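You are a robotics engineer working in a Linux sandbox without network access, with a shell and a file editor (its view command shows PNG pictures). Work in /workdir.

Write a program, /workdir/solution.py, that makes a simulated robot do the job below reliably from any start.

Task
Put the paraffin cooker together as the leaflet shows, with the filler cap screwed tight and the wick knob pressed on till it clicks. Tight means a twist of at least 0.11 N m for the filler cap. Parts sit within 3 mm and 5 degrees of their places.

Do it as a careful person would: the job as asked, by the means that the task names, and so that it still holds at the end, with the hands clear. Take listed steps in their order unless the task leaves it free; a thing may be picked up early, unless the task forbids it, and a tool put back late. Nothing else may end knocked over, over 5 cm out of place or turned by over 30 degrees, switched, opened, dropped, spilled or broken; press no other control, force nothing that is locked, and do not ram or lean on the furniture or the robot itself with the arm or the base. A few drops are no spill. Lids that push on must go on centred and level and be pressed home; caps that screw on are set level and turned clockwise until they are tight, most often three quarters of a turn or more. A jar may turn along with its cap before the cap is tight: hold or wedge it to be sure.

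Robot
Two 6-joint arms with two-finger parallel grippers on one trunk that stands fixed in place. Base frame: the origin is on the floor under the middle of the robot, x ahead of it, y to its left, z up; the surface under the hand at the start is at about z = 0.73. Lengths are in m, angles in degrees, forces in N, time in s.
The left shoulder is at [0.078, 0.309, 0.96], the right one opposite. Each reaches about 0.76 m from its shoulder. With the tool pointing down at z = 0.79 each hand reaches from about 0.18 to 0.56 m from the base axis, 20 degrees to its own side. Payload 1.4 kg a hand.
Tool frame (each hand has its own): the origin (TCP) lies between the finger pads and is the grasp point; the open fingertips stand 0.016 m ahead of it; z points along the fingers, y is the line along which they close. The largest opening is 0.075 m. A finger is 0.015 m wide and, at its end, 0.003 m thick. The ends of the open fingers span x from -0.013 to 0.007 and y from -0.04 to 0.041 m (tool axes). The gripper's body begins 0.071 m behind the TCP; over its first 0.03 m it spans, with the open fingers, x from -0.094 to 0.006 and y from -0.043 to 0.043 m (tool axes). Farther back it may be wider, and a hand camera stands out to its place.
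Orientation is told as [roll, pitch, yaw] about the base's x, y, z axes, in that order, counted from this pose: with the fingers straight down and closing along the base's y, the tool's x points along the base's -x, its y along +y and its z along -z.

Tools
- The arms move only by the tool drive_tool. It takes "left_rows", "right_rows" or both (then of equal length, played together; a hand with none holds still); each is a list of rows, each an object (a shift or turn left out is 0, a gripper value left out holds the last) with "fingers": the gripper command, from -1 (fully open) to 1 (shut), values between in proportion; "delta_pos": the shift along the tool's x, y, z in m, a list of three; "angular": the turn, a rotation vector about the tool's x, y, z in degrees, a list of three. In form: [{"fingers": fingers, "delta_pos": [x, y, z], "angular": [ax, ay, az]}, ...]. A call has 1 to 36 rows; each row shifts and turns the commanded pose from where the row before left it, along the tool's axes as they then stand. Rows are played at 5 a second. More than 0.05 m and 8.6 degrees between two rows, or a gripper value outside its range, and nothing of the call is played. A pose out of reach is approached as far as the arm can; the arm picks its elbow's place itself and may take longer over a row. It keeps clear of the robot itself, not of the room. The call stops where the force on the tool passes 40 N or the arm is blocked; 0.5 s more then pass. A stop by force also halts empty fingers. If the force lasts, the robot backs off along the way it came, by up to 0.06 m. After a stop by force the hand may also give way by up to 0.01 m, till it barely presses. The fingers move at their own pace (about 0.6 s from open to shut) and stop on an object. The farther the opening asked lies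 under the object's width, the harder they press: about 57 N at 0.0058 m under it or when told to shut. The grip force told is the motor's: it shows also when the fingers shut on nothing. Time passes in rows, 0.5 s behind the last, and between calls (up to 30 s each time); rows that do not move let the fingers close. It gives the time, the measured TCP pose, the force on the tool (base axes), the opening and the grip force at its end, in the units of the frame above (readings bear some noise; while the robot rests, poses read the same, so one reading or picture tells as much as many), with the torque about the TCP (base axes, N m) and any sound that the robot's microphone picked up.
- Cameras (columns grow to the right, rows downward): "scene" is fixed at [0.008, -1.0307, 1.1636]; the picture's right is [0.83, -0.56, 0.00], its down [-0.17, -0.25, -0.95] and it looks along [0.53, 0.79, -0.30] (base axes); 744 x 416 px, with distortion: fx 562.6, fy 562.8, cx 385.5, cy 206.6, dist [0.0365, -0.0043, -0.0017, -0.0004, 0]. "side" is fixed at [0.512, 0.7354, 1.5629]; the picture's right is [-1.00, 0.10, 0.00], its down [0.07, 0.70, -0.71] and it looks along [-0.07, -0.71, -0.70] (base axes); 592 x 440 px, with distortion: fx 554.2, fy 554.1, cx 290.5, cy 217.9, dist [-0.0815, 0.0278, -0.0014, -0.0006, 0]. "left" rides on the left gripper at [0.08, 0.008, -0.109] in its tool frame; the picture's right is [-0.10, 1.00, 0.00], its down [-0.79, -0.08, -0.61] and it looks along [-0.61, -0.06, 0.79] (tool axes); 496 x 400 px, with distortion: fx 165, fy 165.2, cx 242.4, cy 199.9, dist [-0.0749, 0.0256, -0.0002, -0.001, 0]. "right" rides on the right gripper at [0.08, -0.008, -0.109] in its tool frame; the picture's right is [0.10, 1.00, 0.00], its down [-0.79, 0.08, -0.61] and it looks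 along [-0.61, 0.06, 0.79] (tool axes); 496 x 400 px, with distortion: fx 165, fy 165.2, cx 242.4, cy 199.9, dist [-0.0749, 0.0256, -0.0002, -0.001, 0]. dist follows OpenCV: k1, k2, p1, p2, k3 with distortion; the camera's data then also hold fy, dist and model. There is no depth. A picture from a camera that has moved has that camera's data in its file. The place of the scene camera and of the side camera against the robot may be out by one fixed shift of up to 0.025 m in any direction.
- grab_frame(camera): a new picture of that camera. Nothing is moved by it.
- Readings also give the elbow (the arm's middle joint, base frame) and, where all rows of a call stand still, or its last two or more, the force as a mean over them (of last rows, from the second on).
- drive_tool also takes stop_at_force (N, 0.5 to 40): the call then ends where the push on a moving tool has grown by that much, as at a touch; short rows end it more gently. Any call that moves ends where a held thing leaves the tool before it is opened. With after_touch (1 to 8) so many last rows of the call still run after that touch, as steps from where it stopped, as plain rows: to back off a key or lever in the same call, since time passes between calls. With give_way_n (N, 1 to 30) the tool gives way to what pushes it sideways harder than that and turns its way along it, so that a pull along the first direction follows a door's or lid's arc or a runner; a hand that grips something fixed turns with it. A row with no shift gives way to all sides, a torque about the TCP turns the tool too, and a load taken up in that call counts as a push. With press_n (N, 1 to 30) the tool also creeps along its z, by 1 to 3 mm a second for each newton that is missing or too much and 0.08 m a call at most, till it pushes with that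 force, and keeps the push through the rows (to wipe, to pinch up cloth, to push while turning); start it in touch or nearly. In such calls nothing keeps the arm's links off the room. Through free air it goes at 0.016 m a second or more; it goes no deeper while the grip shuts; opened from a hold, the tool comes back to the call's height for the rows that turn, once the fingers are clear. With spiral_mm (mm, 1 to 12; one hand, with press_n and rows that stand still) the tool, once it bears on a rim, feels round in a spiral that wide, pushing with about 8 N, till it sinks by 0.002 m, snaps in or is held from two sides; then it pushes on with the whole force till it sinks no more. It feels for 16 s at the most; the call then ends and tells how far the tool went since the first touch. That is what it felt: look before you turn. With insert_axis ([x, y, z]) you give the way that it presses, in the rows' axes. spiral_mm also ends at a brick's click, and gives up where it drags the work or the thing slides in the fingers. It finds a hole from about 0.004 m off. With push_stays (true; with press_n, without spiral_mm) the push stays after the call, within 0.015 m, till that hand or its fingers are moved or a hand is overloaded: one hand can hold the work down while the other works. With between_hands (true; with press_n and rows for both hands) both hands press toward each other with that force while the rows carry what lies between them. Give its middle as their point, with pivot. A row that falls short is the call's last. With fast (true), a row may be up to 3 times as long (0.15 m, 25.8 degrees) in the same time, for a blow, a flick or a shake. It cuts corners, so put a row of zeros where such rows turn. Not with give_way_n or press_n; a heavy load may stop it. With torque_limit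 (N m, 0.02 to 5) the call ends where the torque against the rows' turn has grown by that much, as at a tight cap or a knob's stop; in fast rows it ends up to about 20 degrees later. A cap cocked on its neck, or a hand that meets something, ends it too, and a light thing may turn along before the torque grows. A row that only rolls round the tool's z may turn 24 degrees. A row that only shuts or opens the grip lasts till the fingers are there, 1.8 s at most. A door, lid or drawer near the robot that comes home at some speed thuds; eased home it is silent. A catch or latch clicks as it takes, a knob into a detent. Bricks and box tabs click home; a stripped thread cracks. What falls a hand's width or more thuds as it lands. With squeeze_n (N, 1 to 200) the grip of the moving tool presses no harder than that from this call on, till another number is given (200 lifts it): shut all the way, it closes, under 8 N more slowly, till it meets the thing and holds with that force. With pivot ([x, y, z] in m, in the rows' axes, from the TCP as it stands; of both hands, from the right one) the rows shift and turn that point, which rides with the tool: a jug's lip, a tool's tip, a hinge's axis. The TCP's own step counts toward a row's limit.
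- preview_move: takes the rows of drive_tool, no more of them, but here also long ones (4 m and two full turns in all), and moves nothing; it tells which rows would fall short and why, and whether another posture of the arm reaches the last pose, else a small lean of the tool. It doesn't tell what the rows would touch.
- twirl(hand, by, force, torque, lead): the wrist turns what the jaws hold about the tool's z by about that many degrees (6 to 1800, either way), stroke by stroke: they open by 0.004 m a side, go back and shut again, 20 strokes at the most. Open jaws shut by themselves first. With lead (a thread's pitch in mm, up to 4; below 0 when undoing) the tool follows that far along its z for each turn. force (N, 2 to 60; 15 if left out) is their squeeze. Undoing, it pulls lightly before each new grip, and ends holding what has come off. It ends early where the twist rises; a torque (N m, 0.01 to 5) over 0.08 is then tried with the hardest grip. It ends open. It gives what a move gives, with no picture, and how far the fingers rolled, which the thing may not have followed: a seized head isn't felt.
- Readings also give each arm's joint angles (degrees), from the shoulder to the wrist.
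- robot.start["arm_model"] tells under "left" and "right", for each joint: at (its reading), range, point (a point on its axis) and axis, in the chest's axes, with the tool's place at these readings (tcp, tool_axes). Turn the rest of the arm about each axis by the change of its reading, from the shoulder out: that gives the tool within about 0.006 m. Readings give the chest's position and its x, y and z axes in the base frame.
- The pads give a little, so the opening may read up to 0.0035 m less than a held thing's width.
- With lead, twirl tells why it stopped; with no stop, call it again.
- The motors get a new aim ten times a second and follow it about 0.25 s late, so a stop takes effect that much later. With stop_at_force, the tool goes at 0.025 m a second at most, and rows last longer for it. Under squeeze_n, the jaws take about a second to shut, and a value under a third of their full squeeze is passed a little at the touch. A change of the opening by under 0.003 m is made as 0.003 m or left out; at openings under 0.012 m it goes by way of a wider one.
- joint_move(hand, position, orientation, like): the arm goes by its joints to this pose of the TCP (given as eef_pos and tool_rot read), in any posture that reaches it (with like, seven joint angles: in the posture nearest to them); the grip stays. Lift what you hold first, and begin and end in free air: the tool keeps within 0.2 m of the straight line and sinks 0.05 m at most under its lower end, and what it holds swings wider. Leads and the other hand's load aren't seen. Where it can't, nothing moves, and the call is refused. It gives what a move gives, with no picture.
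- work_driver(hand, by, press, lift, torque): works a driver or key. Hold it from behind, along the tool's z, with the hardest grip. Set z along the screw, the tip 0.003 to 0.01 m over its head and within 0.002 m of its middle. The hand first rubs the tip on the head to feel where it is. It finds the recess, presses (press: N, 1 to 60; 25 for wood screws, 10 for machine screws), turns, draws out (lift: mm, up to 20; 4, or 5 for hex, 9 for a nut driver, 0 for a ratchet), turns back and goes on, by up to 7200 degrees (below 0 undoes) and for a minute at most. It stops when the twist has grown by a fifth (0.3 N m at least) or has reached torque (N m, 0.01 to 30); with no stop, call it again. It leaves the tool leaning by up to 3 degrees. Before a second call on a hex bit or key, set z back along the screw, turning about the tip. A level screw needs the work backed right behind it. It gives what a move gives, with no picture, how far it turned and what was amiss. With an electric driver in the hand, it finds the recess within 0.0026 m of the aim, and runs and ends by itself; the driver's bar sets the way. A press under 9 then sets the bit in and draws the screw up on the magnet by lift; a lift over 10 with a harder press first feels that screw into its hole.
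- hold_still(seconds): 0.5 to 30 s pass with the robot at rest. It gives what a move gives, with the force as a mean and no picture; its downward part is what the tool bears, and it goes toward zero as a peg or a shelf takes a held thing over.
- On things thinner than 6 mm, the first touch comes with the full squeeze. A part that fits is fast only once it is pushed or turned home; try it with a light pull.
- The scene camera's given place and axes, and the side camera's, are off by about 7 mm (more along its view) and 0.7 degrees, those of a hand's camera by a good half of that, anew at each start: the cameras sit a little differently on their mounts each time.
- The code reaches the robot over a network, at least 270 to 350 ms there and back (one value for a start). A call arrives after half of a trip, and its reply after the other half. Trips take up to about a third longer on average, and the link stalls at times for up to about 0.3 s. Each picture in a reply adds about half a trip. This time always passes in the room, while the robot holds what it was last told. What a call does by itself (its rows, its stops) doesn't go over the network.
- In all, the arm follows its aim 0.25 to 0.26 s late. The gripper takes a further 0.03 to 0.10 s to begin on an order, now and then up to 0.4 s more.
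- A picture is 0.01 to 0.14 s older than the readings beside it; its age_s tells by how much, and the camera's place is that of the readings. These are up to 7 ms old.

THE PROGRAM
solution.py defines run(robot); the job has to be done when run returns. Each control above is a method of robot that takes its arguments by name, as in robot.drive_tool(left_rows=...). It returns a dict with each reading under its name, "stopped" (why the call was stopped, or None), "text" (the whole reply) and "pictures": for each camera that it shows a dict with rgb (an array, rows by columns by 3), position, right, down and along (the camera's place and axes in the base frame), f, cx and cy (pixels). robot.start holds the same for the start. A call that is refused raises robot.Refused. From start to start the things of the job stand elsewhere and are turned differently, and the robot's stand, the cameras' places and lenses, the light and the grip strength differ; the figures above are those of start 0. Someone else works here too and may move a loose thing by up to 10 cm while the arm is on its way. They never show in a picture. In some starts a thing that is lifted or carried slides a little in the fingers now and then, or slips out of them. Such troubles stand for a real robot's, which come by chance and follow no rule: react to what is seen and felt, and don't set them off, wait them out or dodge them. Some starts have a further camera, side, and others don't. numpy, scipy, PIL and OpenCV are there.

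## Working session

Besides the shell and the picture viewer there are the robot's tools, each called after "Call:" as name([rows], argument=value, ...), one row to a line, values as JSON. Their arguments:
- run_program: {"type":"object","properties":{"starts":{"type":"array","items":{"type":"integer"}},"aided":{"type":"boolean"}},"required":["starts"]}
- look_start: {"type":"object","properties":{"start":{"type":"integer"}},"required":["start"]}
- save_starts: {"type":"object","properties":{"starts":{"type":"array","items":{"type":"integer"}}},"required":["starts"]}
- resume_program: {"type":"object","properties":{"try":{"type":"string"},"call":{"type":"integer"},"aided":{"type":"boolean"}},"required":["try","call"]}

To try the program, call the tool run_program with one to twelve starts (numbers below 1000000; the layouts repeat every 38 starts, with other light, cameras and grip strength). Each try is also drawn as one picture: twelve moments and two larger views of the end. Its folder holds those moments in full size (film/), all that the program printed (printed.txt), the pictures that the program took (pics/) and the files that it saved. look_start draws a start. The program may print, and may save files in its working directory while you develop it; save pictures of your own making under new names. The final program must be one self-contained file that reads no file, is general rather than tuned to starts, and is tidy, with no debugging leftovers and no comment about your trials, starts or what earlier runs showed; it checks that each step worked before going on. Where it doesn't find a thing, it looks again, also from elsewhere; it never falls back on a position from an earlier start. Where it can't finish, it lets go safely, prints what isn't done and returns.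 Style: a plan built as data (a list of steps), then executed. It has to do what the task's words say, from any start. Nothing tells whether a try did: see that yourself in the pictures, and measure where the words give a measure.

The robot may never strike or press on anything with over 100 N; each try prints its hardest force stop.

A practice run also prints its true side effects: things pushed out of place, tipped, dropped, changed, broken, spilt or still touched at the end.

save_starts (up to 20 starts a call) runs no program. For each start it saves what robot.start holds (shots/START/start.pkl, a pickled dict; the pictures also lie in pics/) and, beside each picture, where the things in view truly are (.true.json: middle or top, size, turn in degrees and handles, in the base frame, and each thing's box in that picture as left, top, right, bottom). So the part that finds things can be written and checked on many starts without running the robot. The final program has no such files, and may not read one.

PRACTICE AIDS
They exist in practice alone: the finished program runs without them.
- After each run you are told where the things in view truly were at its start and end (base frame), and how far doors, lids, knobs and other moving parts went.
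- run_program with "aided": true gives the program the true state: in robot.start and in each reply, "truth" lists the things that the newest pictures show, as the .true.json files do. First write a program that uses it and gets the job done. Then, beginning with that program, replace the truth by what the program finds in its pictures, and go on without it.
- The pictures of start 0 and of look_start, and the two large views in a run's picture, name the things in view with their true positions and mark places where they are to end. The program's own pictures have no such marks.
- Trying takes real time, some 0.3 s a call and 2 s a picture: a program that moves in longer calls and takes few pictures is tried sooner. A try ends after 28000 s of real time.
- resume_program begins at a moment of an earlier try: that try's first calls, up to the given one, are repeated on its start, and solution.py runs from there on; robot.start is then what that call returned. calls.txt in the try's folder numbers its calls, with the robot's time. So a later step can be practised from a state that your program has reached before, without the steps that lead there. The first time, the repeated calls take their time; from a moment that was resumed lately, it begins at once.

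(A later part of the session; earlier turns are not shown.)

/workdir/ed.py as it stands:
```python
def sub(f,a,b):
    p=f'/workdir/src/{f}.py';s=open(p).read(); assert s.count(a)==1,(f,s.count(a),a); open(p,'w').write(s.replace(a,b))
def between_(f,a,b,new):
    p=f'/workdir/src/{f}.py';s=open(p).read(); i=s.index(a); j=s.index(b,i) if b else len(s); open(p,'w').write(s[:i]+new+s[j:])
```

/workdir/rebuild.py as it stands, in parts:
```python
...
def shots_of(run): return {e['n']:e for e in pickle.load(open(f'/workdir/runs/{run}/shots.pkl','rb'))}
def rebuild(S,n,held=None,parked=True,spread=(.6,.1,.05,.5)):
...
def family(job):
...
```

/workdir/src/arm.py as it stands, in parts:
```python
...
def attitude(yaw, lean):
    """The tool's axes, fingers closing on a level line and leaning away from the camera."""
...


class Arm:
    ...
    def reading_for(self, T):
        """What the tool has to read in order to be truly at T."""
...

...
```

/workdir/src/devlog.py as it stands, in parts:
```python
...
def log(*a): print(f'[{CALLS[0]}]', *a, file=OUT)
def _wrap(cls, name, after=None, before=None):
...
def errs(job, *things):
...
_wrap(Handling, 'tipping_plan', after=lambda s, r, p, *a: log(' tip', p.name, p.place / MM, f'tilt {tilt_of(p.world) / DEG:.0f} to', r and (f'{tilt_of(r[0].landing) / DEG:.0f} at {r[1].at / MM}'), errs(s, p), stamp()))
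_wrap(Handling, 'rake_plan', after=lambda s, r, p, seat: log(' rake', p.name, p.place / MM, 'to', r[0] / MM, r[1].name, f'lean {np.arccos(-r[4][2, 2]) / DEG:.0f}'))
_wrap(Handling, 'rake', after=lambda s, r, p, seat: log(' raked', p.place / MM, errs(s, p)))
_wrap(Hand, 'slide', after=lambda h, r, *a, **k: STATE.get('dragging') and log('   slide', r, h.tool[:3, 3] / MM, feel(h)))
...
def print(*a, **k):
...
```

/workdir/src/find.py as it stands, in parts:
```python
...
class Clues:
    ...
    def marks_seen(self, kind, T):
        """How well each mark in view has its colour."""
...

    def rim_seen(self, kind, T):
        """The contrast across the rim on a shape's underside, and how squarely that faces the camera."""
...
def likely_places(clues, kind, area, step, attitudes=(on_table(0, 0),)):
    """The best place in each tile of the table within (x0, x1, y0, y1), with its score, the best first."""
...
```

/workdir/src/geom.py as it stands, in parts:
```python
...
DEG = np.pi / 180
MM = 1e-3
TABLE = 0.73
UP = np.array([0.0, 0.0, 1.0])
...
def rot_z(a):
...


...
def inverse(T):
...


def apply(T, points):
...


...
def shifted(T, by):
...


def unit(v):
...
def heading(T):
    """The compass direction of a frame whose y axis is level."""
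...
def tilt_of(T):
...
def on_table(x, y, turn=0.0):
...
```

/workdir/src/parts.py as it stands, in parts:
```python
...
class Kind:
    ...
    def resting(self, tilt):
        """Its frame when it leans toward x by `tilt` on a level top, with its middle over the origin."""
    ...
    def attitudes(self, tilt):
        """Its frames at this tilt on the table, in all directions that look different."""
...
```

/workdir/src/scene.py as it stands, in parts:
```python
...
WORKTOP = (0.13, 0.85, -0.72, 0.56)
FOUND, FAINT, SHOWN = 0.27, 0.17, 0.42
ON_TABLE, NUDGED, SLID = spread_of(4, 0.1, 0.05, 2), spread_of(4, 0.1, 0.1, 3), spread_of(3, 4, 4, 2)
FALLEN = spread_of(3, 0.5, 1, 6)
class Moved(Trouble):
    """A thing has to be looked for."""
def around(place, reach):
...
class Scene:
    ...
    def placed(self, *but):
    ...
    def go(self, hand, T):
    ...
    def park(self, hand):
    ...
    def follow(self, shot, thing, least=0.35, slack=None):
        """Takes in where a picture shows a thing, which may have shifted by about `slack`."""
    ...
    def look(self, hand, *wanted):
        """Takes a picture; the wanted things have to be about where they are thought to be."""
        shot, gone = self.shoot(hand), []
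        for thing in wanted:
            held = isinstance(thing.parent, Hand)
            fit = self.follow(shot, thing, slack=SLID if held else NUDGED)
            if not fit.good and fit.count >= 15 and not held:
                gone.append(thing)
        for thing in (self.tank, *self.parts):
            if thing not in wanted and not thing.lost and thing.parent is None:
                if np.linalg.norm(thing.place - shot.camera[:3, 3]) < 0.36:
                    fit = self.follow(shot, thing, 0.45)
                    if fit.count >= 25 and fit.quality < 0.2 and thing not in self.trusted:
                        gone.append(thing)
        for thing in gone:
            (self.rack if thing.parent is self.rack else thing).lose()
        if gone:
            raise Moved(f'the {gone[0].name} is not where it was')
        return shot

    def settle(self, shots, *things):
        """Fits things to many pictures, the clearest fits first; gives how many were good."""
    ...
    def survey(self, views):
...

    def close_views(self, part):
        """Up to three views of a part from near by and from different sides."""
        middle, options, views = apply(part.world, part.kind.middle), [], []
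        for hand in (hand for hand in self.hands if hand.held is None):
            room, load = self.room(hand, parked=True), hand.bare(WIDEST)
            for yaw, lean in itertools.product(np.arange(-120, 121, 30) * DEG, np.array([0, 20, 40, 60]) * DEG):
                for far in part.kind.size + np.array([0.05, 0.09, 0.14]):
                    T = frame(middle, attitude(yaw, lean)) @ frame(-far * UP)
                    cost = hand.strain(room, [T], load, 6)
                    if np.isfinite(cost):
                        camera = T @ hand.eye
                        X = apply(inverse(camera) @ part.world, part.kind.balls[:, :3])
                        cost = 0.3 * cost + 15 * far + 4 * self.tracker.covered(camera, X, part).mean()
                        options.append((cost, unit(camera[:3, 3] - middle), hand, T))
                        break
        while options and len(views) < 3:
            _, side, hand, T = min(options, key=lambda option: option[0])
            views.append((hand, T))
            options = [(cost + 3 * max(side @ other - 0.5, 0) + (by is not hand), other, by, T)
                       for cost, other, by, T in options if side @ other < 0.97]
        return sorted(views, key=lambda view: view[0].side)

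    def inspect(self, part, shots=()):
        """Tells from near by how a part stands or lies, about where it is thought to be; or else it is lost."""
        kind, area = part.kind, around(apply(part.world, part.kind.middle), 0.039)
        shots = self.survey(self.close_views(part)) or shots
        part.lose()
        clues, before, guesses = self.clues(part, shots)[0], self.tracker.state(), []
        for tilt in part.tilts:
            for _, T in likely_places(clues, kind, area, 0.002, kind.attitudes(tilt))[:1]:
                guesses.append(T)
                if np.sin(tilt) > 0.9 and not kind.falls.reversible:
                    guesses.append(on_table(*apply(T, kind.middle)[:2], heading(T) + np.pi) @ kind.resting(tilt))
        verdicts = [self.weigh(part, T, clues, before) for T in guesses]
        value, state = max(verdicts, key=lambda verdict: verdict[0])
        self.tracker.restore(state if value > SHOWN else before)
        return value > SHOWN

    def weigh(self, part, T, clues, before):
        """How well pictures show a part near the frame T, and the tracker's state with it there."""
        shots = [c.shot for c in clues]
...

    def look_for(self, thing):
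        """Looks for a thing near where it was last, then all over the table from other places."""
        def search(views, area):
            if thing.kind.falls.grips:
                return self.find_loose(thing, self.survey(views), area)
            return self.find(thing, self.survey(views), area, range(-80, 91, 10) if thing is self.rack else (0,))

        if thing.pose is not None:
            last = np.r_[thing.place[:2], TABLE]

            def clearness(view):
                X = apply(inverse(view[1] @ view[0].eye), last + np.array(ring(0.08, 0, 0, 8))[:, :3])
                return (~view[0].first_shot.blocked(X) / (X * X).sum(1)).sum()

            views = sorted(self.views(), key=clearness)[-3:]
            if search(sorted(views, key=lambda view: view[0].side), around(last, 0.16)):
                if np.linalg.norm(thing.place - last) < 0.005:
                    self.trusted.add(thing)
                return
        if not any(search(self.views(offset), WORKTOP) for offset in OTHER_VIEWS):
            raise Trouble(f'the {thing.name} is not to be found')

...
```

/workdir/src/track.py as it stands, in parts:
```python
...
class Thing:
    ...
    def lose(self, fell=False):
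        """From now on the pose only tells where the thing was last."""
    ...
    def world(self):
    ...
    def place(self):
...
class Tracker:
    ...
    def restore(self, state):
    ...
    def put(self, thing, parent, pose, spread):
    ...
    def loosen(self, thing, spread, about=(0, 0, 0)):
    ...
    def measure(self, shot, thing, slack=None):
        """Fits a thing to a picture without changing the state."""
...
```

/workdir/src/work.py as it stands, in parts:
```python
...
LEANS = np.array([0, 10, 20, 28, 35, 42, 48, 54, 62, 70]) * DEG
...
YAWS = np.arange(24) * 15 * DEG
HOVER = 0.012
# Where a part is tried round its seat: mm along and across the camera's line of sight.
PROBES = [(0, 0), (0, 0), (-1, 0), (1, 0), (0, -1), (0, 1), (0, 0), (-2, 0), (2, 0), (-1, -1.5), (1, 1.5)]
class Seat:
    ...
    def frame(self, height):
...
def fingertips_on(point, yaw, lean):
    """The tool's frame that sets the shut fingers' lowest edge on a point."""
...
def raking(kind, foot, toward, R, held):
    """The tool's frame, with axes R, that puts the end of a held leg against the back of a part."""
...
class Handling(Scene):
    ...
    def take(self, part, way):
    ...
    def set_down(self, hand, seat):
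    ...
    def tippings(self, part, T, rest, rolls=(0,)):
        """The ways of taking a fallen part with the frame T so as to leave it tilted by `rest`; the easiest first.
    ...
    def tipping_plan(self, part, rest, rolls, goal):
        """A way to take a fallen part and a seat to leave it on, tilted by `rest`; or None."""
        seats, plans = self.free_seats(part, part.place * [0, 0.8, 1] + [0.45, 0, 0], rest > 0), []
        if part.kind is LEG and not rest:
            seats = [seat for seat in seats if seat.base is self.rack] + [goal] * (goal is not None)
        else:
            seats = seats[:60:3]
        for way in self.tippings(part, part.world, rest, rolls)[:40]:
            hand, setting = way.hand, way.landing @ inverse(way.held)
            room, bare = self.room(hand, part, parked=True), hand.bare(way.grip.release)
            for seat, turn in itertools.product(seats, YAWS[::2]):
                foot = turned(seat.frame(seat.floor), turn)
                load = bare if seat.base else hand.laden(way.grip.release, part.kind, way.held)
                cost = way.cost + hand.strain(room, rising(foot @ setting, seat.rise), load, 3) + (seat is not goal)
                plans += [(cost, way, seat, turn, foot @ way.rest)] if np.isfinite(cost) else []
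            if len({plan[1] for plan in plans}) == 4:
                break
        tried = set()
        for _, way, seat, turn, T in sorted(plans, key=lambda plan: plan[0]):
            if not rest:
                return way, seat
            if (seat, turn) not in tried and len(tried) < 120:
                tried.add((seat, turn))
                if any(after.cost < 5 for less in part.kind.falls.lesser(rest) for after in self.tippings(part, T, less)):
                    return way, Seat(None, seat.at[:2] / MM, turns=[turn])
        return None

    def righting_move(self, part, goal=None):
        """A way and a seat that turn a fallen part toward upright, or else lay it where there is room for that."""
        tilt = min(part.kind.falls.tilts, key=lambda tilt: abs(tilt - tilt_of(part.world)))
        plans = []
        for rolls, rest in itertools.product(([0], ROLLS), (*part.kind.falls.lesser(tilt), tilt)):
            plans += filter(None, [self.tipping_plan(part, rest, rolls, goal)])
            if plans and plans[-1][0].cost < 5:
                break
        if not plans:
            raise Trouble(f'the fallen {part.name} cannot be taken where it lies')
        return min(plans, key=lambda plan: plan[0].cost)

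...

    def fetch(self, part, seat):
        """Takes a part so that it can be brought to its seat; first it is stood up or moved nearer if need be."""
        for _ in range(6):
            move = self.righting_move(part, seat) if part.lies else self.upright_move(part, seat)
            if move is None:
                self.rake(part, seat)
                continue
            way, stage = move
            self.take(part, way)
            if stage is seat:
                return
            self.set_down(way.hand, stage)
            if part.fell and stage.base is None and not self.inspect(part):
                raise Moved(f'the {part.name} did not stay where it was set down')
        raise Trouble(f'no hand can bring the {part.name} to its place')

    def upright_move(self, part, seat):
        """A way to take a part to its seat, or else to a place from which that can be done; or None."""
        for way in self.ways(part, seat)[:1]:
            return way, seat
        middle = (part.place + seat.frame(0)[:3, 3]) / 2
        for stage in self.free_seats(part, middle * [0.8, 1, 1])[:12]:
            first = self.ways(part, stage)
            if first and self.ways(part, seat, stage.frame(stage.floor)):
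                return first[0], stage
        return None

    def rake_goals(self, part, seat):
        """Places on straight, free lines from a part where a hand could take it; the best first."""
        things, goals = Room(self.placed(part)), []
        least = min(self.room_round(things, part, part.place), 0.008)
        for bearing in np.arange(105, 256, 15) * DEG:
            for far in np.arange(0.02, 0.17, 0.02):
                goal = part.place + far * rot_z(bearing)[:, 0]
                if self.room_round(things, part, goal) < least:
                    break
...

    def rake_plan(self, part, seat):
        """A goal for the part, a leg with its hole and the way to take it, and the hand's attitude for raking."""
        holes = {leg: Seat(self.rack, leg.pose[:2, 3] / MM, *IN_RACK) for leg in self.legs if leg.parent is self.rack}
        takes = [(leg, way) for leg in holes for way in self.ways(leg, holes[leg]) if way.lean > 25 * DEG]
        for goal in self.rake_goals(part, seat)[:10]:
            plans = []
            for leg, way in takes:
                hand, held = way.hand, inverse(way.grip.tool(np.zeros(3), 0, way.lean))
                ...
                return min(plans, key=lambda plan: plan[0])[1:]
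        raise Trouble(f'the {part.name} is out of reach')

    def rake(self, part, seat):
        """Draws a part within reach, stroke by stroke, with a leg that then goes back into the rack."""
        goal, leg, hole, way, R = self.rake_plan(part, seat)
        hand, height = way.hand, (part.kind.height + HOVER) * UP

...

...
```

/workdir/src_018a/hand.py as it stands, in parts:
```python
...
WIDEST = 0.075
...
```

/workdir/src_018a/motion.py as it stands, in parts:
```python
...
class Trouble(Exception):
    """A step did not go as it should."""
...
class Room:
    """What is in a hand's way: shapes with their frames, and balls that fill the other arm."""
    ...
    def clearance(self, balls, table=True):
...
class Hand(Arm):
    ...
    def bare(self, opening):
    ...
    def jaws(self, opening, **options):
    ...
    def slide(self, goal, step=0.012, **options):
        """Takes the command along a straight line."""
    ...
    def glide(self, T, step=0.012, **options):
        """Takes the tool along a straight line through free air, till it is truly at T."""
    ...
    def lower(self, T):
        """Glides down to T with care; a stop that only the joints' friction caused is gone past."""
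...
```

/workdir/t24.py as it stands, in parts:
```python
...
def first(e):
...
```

```bash
cd /workdir; export OMP_NUM_THREADS=1; python3 - <<'E'
exec(open('ed.py').read())
between_('scene','    def close_views(','    def look_for(','''    def close_views(self, part):
        """Up to three views of a part from near by and from different sides."""
        kind, options, views = part.kind, [], []
        middle, axis = apply(part.world, kind.middle), part.world[:3, 2]
        for hand in (hand for hand in self.hands if hand.held is None):
            room, load = self.room(hand, parked=True), hand.bare(WIDEST)
            for yaw, lean in itertools.product(np.arange(-120, 121, 30) * DEG, np.array([0, 20, 40, 60]) * DEG):
                for far in kind.size + np.array([0.05, 0.09, 0.14]):
                    T = frame(middle, attitude(yaw, lean)) @ frame(-far * UP)
                    strain = hand.strain(room, [T], load, 6)
                    if np.isfinite(strain):
                        camera = T @ hand.eye
                        side = unit(camera[:3, 3] - middle)
                        covered = self.tracker.covered(camera, apply(inverse(camera) @ part.world, kind.balls[:, :3]), part)
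                        cost = 0.3 * strain + 15 * far + 4 * covered.mean() - 2 * abs(side @ axis) * bool(kind.falls.rim)
                        options.append((cost, side, hand, T))
                        break
        while options and len(views) < 3:
            _, side, hand, T = min(options, key=lambda option: option[0])
            views.append((hand, T))
            options = [(cost + 3 * max(side @ other - 0.5, 0) + (by is not hand), other, by, T)
                       for cost, other, by, T in options if side @ other < 0.97]
        return sorted(views, key=lambda view: view[0].side)

    def inspect(self, part, shots=()):
        """Tells from near by how a part stands or lies, about where it is thought to be; or else it is lost."""
        kind, expected = part.kind, part.world
        shots = self.survey(self.close_views(part)) or shots
        part.lose()
        clues, before, guesses = self.clues(part, shots)[0], self.tracker.state(), []
        for tilt in part.tilts:
            for _, T in likely_places(clues, kind, around(apply(expected, kind.middle), 0.039), 0.002, kind.attitudes(tilt))[:1]:
                guesses.append(T)
                if np.sin(tilt) > 0.9 and not kind.falls.reversible:
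                    guesses.append(on_table(*apply(T, kind.middle)[:2], heading(T) + np.pi) @ kind.resting(tilt))
        verdicts = [(*self.weigh(part, T, clues, before), T[:3, 2] @ expected[:3, 2]) for T in guesses]
        value, state, _ = max(verdicts, key=lambda verdict: verdict[0] + 0.01 * verdict[2])
        self.tracker.restore(state if value > SHOWN else before)
        return value > SHOWN

    def weigh(self, part, T, clues, before):
        """How well pictures show a part near the frame T, and the tracker's state with it there."""
        kind, shots = part.kind, [c.shot for c in clues]
        self.tracker.restore(before)
        self.tracker.put(part, None, T, np.zeros(6))
        self.tracker.loosen(part, FALLEN, kind.middle)
        self.settle(shots, part)
        fits = [self.tracker.measure(shot, part) for shot in shots]
        edges = sum(fit.quality * fit.count for fit in fits) / (sum(fit.count for fit in fits) + 25)
        marks = np.concatenate([c.marks_seen(kind, part.world) for c in clues])
        contrast, facing = np.transpose([c.rim_seen(kind, part.world) for c in clues])
        rim = np.clip(facing @ (contrast - 0.2) / (facing.sum() + 0.2), -0.1, 0.15)
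        return edges + 0.4 * (marks - 0.5).sum() / (len(marks) + 5) + rim - 0.04 * (T[2, 2] < -0.9), self.tracker.state()

''')
sub('scene',"fit = self.follow(shot, thing, slack=SLID if held else NUDGED)","fit = self.follow(shot, thing, 0.25 if thing.fell or thing in self.trusted else 0.35, SLID if held else NUDGED)")
sub('scene',"FOUND, FAINT, SHOWN = 0.27, 0.17, 0.42","FOUND, FAINT, SHOWN = 0.27, 0.17, 0.38")
sub('scene',"if np.linalg.norm(thing.place - last) < 0.005:","if np.linalg.norm((thing.place - last)[:2]) < 0.005:")
sub('work','''        if not plans:
            raise Trouble(f'the fallen {part.name} cannot be taken where it lies')
        return min(plans, key=lambda plan: plan[0].cost)''','''        return min(plans, key=lambda plan: plan[0].cost, default=None)''')
between_('work','    def fetch(','    def upright_move','''    def fetch(self, part, seat):
        """Takes a part so that it can be brought to its seat; first it is freed, stood up or moved nearer if need be."""
        for _ in range(7):
            move = self.righting_move(part, seat) if part.lies else self.upright_move(part, seat)
            if move is None:
                self.dislodge(part, seat)
            else:
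                way, stage = move
                self.take(part, way)
                if stage is seat:
                    return
                self.set_down(way.hand, stage)
            if part.fell and part.parent is None and not self.inspect(part):
                raise Moved(f'the {part.name} did not stay where it was left')
        raise Trouble(f'no hand can bring the {part.name} to its place')

''')
between_('work','    def rake_goals','    def rake_plan','''    def dislodge(self, part, seat):
        """Moves a part that no hand can take where it is."""
        plan = None if part.lies else self.rake_plan(part, seat)
        if plan is not None:
            return self.rake(part, *plan)
        plan = self.shove_plan(part, seat)
        if plan is None:
            raise Trouble(f'the {part.name} is out of reach')
        self.shove(part, *plan)

    def shifts(self, part, seat, bearings):
        """Straight, free moves that bring a part to where a hand could take it; the best first."""
        things, T, found = Room(self.placed(part)), part.world, []
        balls = np.c_[apply(T, part.kind.balls[:, :3]), part.kind.balls[:, 3]]
        least = min(things.clearance(balls, table=False) - 0.002, 0.008)
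        for bearing in bearings:
            for far in np.arange(0.02, 0.17, 0.02):
                shift = far * rot_z(bearing)[:, 0]
                if things.clearance(balls + np.r_[shift, 0], table=False) < least or part.place[0] + shift[0] < NEAR_EDGE:
                    break
                goal = shifted(T, shift)
                ways = self.tippings(part, goal, tilt_of(T)) if part.lies else self.ways(part, seat, goal)
                if ways:
                    found.append((ways[0].cost + 20 * far, shift))
                    if ways[0].cost < (2.5 if part.lies else 4.5):
                        break
        return [shift for _, shift in sorted(found, key=lambda entry: entry[0])]

    def shove_plan(self, part, seat):
        """A shift for a part, a hand to push it and the tool's frame for that, just short of the part; or None.

        A lying part is pushed along its axis if that can be done, since it would roll on otherwise.
        """
        T = part.world
        itself, point = Room([(T, part.kind)]), np.r_[apply(T, part.kind.middle)[:2], TABLE + 0.005]
        for turns in (YAWS[::12], YAWS[::2]) if part.lies else (YAWS[::2],):
            for shift in self.shifts(part, seat, heading(T) + turns):
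                plans = []
                for hand in self.hands:
                    room, load = self.room(hand, part, parked=True), hand.bare(0)
                    for yaw, lean in itertools.product(np.arctan2(shift[1], shift[0]) + YAWS[::3], LEANS[::2]):
                        for back in np.arange(0.01, 0.1, 0.003):
                            start = shifted(fingertips_on(point, yaw, lean), -back * unit(shift))
                            if itself.clearance(np.c_[apply(start, load[:, :3]), load[:, 3]], table=False) > SHORT_OF:
                                break
                        poses = [shifted(start, by) for by in (2 * part.kind.size * UP, 0, shift / 2, 1.2 * shift)]
                        plans.append((hand.strain(room, poses, load, 2) + 200 * back + lean, shift, hand, start))
                cost, *plan = min(plans, key=lambda plan: plan[0])
                if np.isfinite(cost):
                    return plan
        return None

    def shove(self, part, shift, hand, start):
        """Pushes a part over the table with shut fingers."""
        start, height = inverse(part.world) @ start, 2 * part.kind.size * UP
        self.park(self.other(hand))
        hand.jaws(0.0)
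        self.go(hand, shifted(part.world @ start, height))
        self.look(hand)
        if not hand.lower(part.world @ start):
            raise Trouble(f'the fingers met something beside the {part.name}')
        hand.slide(hand.reading_for(shifted(part.world @ start, shift + SHORT_OF * unit(shift))), 0.004)
        self.tracker.put(part, None, shifted(part.world, shift), ON_TABLE)
        part.fell = True
        hand.glide(shifted(part.world @ start, height), step=0.006)

''')
sub('work',"""        for goal in self.rake_goals(part, seat)[:10]:
            plans = []
""","""        for shift in self.shifts(part, seat, np.arange(105, 256, 15) * DEG)[:10]:
            goal, plans = part.place + shift, []
""")
sub('work',"""[1:]
        raise Trouble(f'the {part.name} is out of reach')

    def rake(self, part, seat):""","""[1:]
        return None

    def rake(self, part, goal, leg, hole, way, R):""")
sub('work',"        goal, leg, hole, way, R = self.rake_plan(part, seat)\n","")
sub('work',"and the hand's attitude for raking.","and the hand's attitude for raking; or None.")
sub('work',"HOVER = 0.012\n","HOVER, SHORT_OF = 0.012, 0.006\nNEAR_EDGE = 0.28\n")
sub('devlog',"after=lambda s, r, p, seat: log(' rake', p.name,","after=lambda s, r, p, seat: r and log(' rake', p.name,")
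sub('devlog',"_wrap(Handling, 'rake', after=lambda s, r, p, seat: log(' raked', p.place / MM, errs(s, p)))","_wrap(Handling, 'rake', after=lambda s, r, p, *a: log(' raked', p.place / MM, errs(s, p)))\n_wrap(Handling, 'shove', before=lambda s, p, shift, h, T: log(' shove', p.name, shift / MM, h.name, f'lean {np.arccos(-T[2, 2]) / DEG:.0f} yaw {heading(T) / DEG:.0f}'))")
E
cat > t54.py <<'E'
"""shove plans at recorded states"""
exec(open('rebuild.py').read())
for run,n,name in(('018_start65',1351,'outer flame tube'),('018_start43',58,'filler strainer'),('018_start48',1306,'filler cap'),('018_start48',1418,'inner flame tube')):
    S=shots_of(run);job,hand,T=rebuild(S,max(k for k in S if k<=n));family(job);p=T[name];t=time.time()
    print(name,apply(p.world,p.kind.middle),round(heading(p.world)/DEG),job.righting_move(p),round(time.time()-t));r=job.shove_plan(p,None)
    if r:
        shift,h,A=r;print('  ',shift*1000,h.name,round(np.arccos(-A[2,2])/DEG),round(heading(A)/DEG),(A[:3,3]-apply(p.world,p.kind.middle))*1000,round(time.time()-t))
        p.pose=shifted(p.pose,shift);w=job.righting_move(p);print('  ',w and (w[0].lean/DEG,w[0].cost,tilt_of(w[0].rest)))
    else: print('  none',round(time.time()-t))
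E
python3 t54.py; cat fake.py | head -60
```

```text
outer flame tube [ 0.5  -0.12  0.76] -4 None 3
   [119.75  -7.67   0.  ] right 48 41 [-66.39  -0.95  -9.35] 5
   (np.float64(41.0), np.float64(3.199563097037566), np.float64(0.0))
filler strainer [ 0.47 -0.03  0.74] -14 None 1
   [-76.82 -22.33   0.  ] left 35 -29 [32.11 12.21 11.76] 3
   (np.float64(36.0), np.float64(2.1201949524140984), np.float64(1.4224433403753787))
filler cap [0.56 0.03 0.75] -122 None 1
  none 6
inner flame tube [ 0.36 -0.32  0.75] 100 None 3
  none 6
"""Offline planning over the layouts."""
import pickle,time
exec(''.join(open(f'/workdir/src/{f}.py').read() for f in 'geom shape view hand parts arm track motion find scene work job'.split()))
np.set_printoptions(precision=2,suppress=True,linewidth=200)
LAY=pickle.load(open('/workdir/v/layouts.pkl','rb'))
class Fake:
    Refused=Exception
    def __init__(s,start): s.start=pickle.load(open(f'/workdir/shots/{start}/start.pkl','rb'))
def setup(start,shift=(0,0)):
    job=Job(Fake(start));T=LAY[start];legs=sorted({tuple(t['centre']) for t in T if t['name']=='cooker leg'});P={p.name:p for p in job.parts}
    sp=spread_of(.6,.1,.05,.5)
    for t in T:
        th=job.tank if t['name']=='cooker tank' else P.get(t['name'])
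        if th: job.tracker.put(th,None,on_table(*t['centre'][:2],(t['yaw']+90)*DEG),sp)
    rx,ry=np.mean(legs,0)[0],legs[0][1]
    job.tracker.put(job.rack,None,on_table(rx,ry),sp)
    for leg,at in zip(job.legs,RACK_HOLES): job.tracker.put(leg,job.rack,frame(np.r_[at,6]*MM),sp)
    for o,at in zip(job.others,[(rx-.004,ry+.115),(rx+.222,job.tank.place[1]),(rx+.24,ry+.385)]): job.tracker.put(o,None,on_table(*at),sp)
    job.table=ConvexHull([t.place[:2] for t in (job.tank,*job.parts)]).equations
    for h,d in zip(job.hands,shift): h.errors[6]=d;h.errors[3]=d/.26;h.command=h.reading=h.chain(h.rest_joints)[0]
    return job,P
if __name__=='__main__':
    import sys
    for s in map(int,sys.argv[1:]):
        job,P=setup(s);t=time.time();o=[]
        for step in PLAN:
            part=P[step.name]
            if step.action=='screw':
                try: h,hold,lean,st=job.screw_plan(part);o.append(f'[{h.name[0]}{hold[2]/DEG:.0f} {lean/DEG:.0f}:{len(st)*10-10}]')
                except Trouble: o.append('[--]')
            if step.action!='put in': continue
            seats=[Seat(job.tank,at,*step.heights) for at in step.places]
            seat=max((x for x in seats if not job.is_taken(x,part)),key=lambda x:np.linalg.norm(x.frame(0)[:3,3]-job.hands[0].base))
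            W=job.ways(part,seat)
            o.append(f'{W[0].hand.name[0]}{W[0].lean/DEG:.0f}/{W[0].cost:.1f}' if W else '--')
            job.tracker.put(part,job.tank,frame(seat.at+seat.floor*UP),spread_of(1,1,1,1))
        print(f'{s:2d}',' '.join(f'{x:7s}' for x in o),round(time.time()-t),flush=True)
```

```bash
cd /workdir; ls; wc -l src/*.py; cat build.sh
```

```text
__pycache__
ba.py
brief.sh
build.sh
capinfo.py
dev.py
dev2.py
e1.py
e2.py
e3.py
e4.py
e5.py
e6.py
ed.py
fake.py
fd.py
fitshape.py
mont.py
pics
plan.py
rebuild.py
rect.py
relinfo.py
replay.py
runs
sec.sh
shots
show.py
small.sh
solution.py
src
src_013b
src_016
src_018a
src_old
start0
swell.py
t1.py
t10.py
t11.py
t12.py
t13.py
t14.py
t15.py
t16.py
t17.py
t18.py
t19.py
t2.py
t20.py
t21.py
t22.py
t23.py
t24.py
t25.py
t26.py
t27.py
t28.py
t29.py
t3.py
t30.py
t31.py
t32.py
t33.py
t34.py
t35.py
t36.py
t37.py
t38.py
t39.py
t4.py
t40.py
t41.py
t42.py
t43.py
t44.py
t45.py
t46.py
t47.py
t48.py
t49.py
t5.py
t50.py
t51.py
t52.py
t53.py
t54.py
t6.py
t7.py
t8.py
t9.py
tools_layout.py
tr.py
v
   117 src/arm.py
   104 src/devlog.py
   128 src/find.py
    95 src/geom.py
    49 src/hand.py
   254 src/job.py
    75 src/kin0.py
   294 src/motion.py
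   175 src/parts.py
   316 src/scene.py
   108 src/shape.py
    28 src/t_cal.py
    28 src/t_ctl.py
   310 src/track.py
    79 src/view.py
   501 src/work.py
    92 src/x1.py
    26 src/x2.py
    31 src/x3.py
     5 src/x4.py
    31 src/x5.py
    27 src/xr.py
  2873 total
#!/bin/bash
# build.sh [dev tails...]
cd /workdir/src; M="geom.py shape.py view.py hand.py parts.py arm.py track.py motion.py find.py scene.py work.py job.py"
for f in "$@"; do M="$M $f.py"; done
cat $M > ../solution.py; python3 -m py_compile ../solution.py
```

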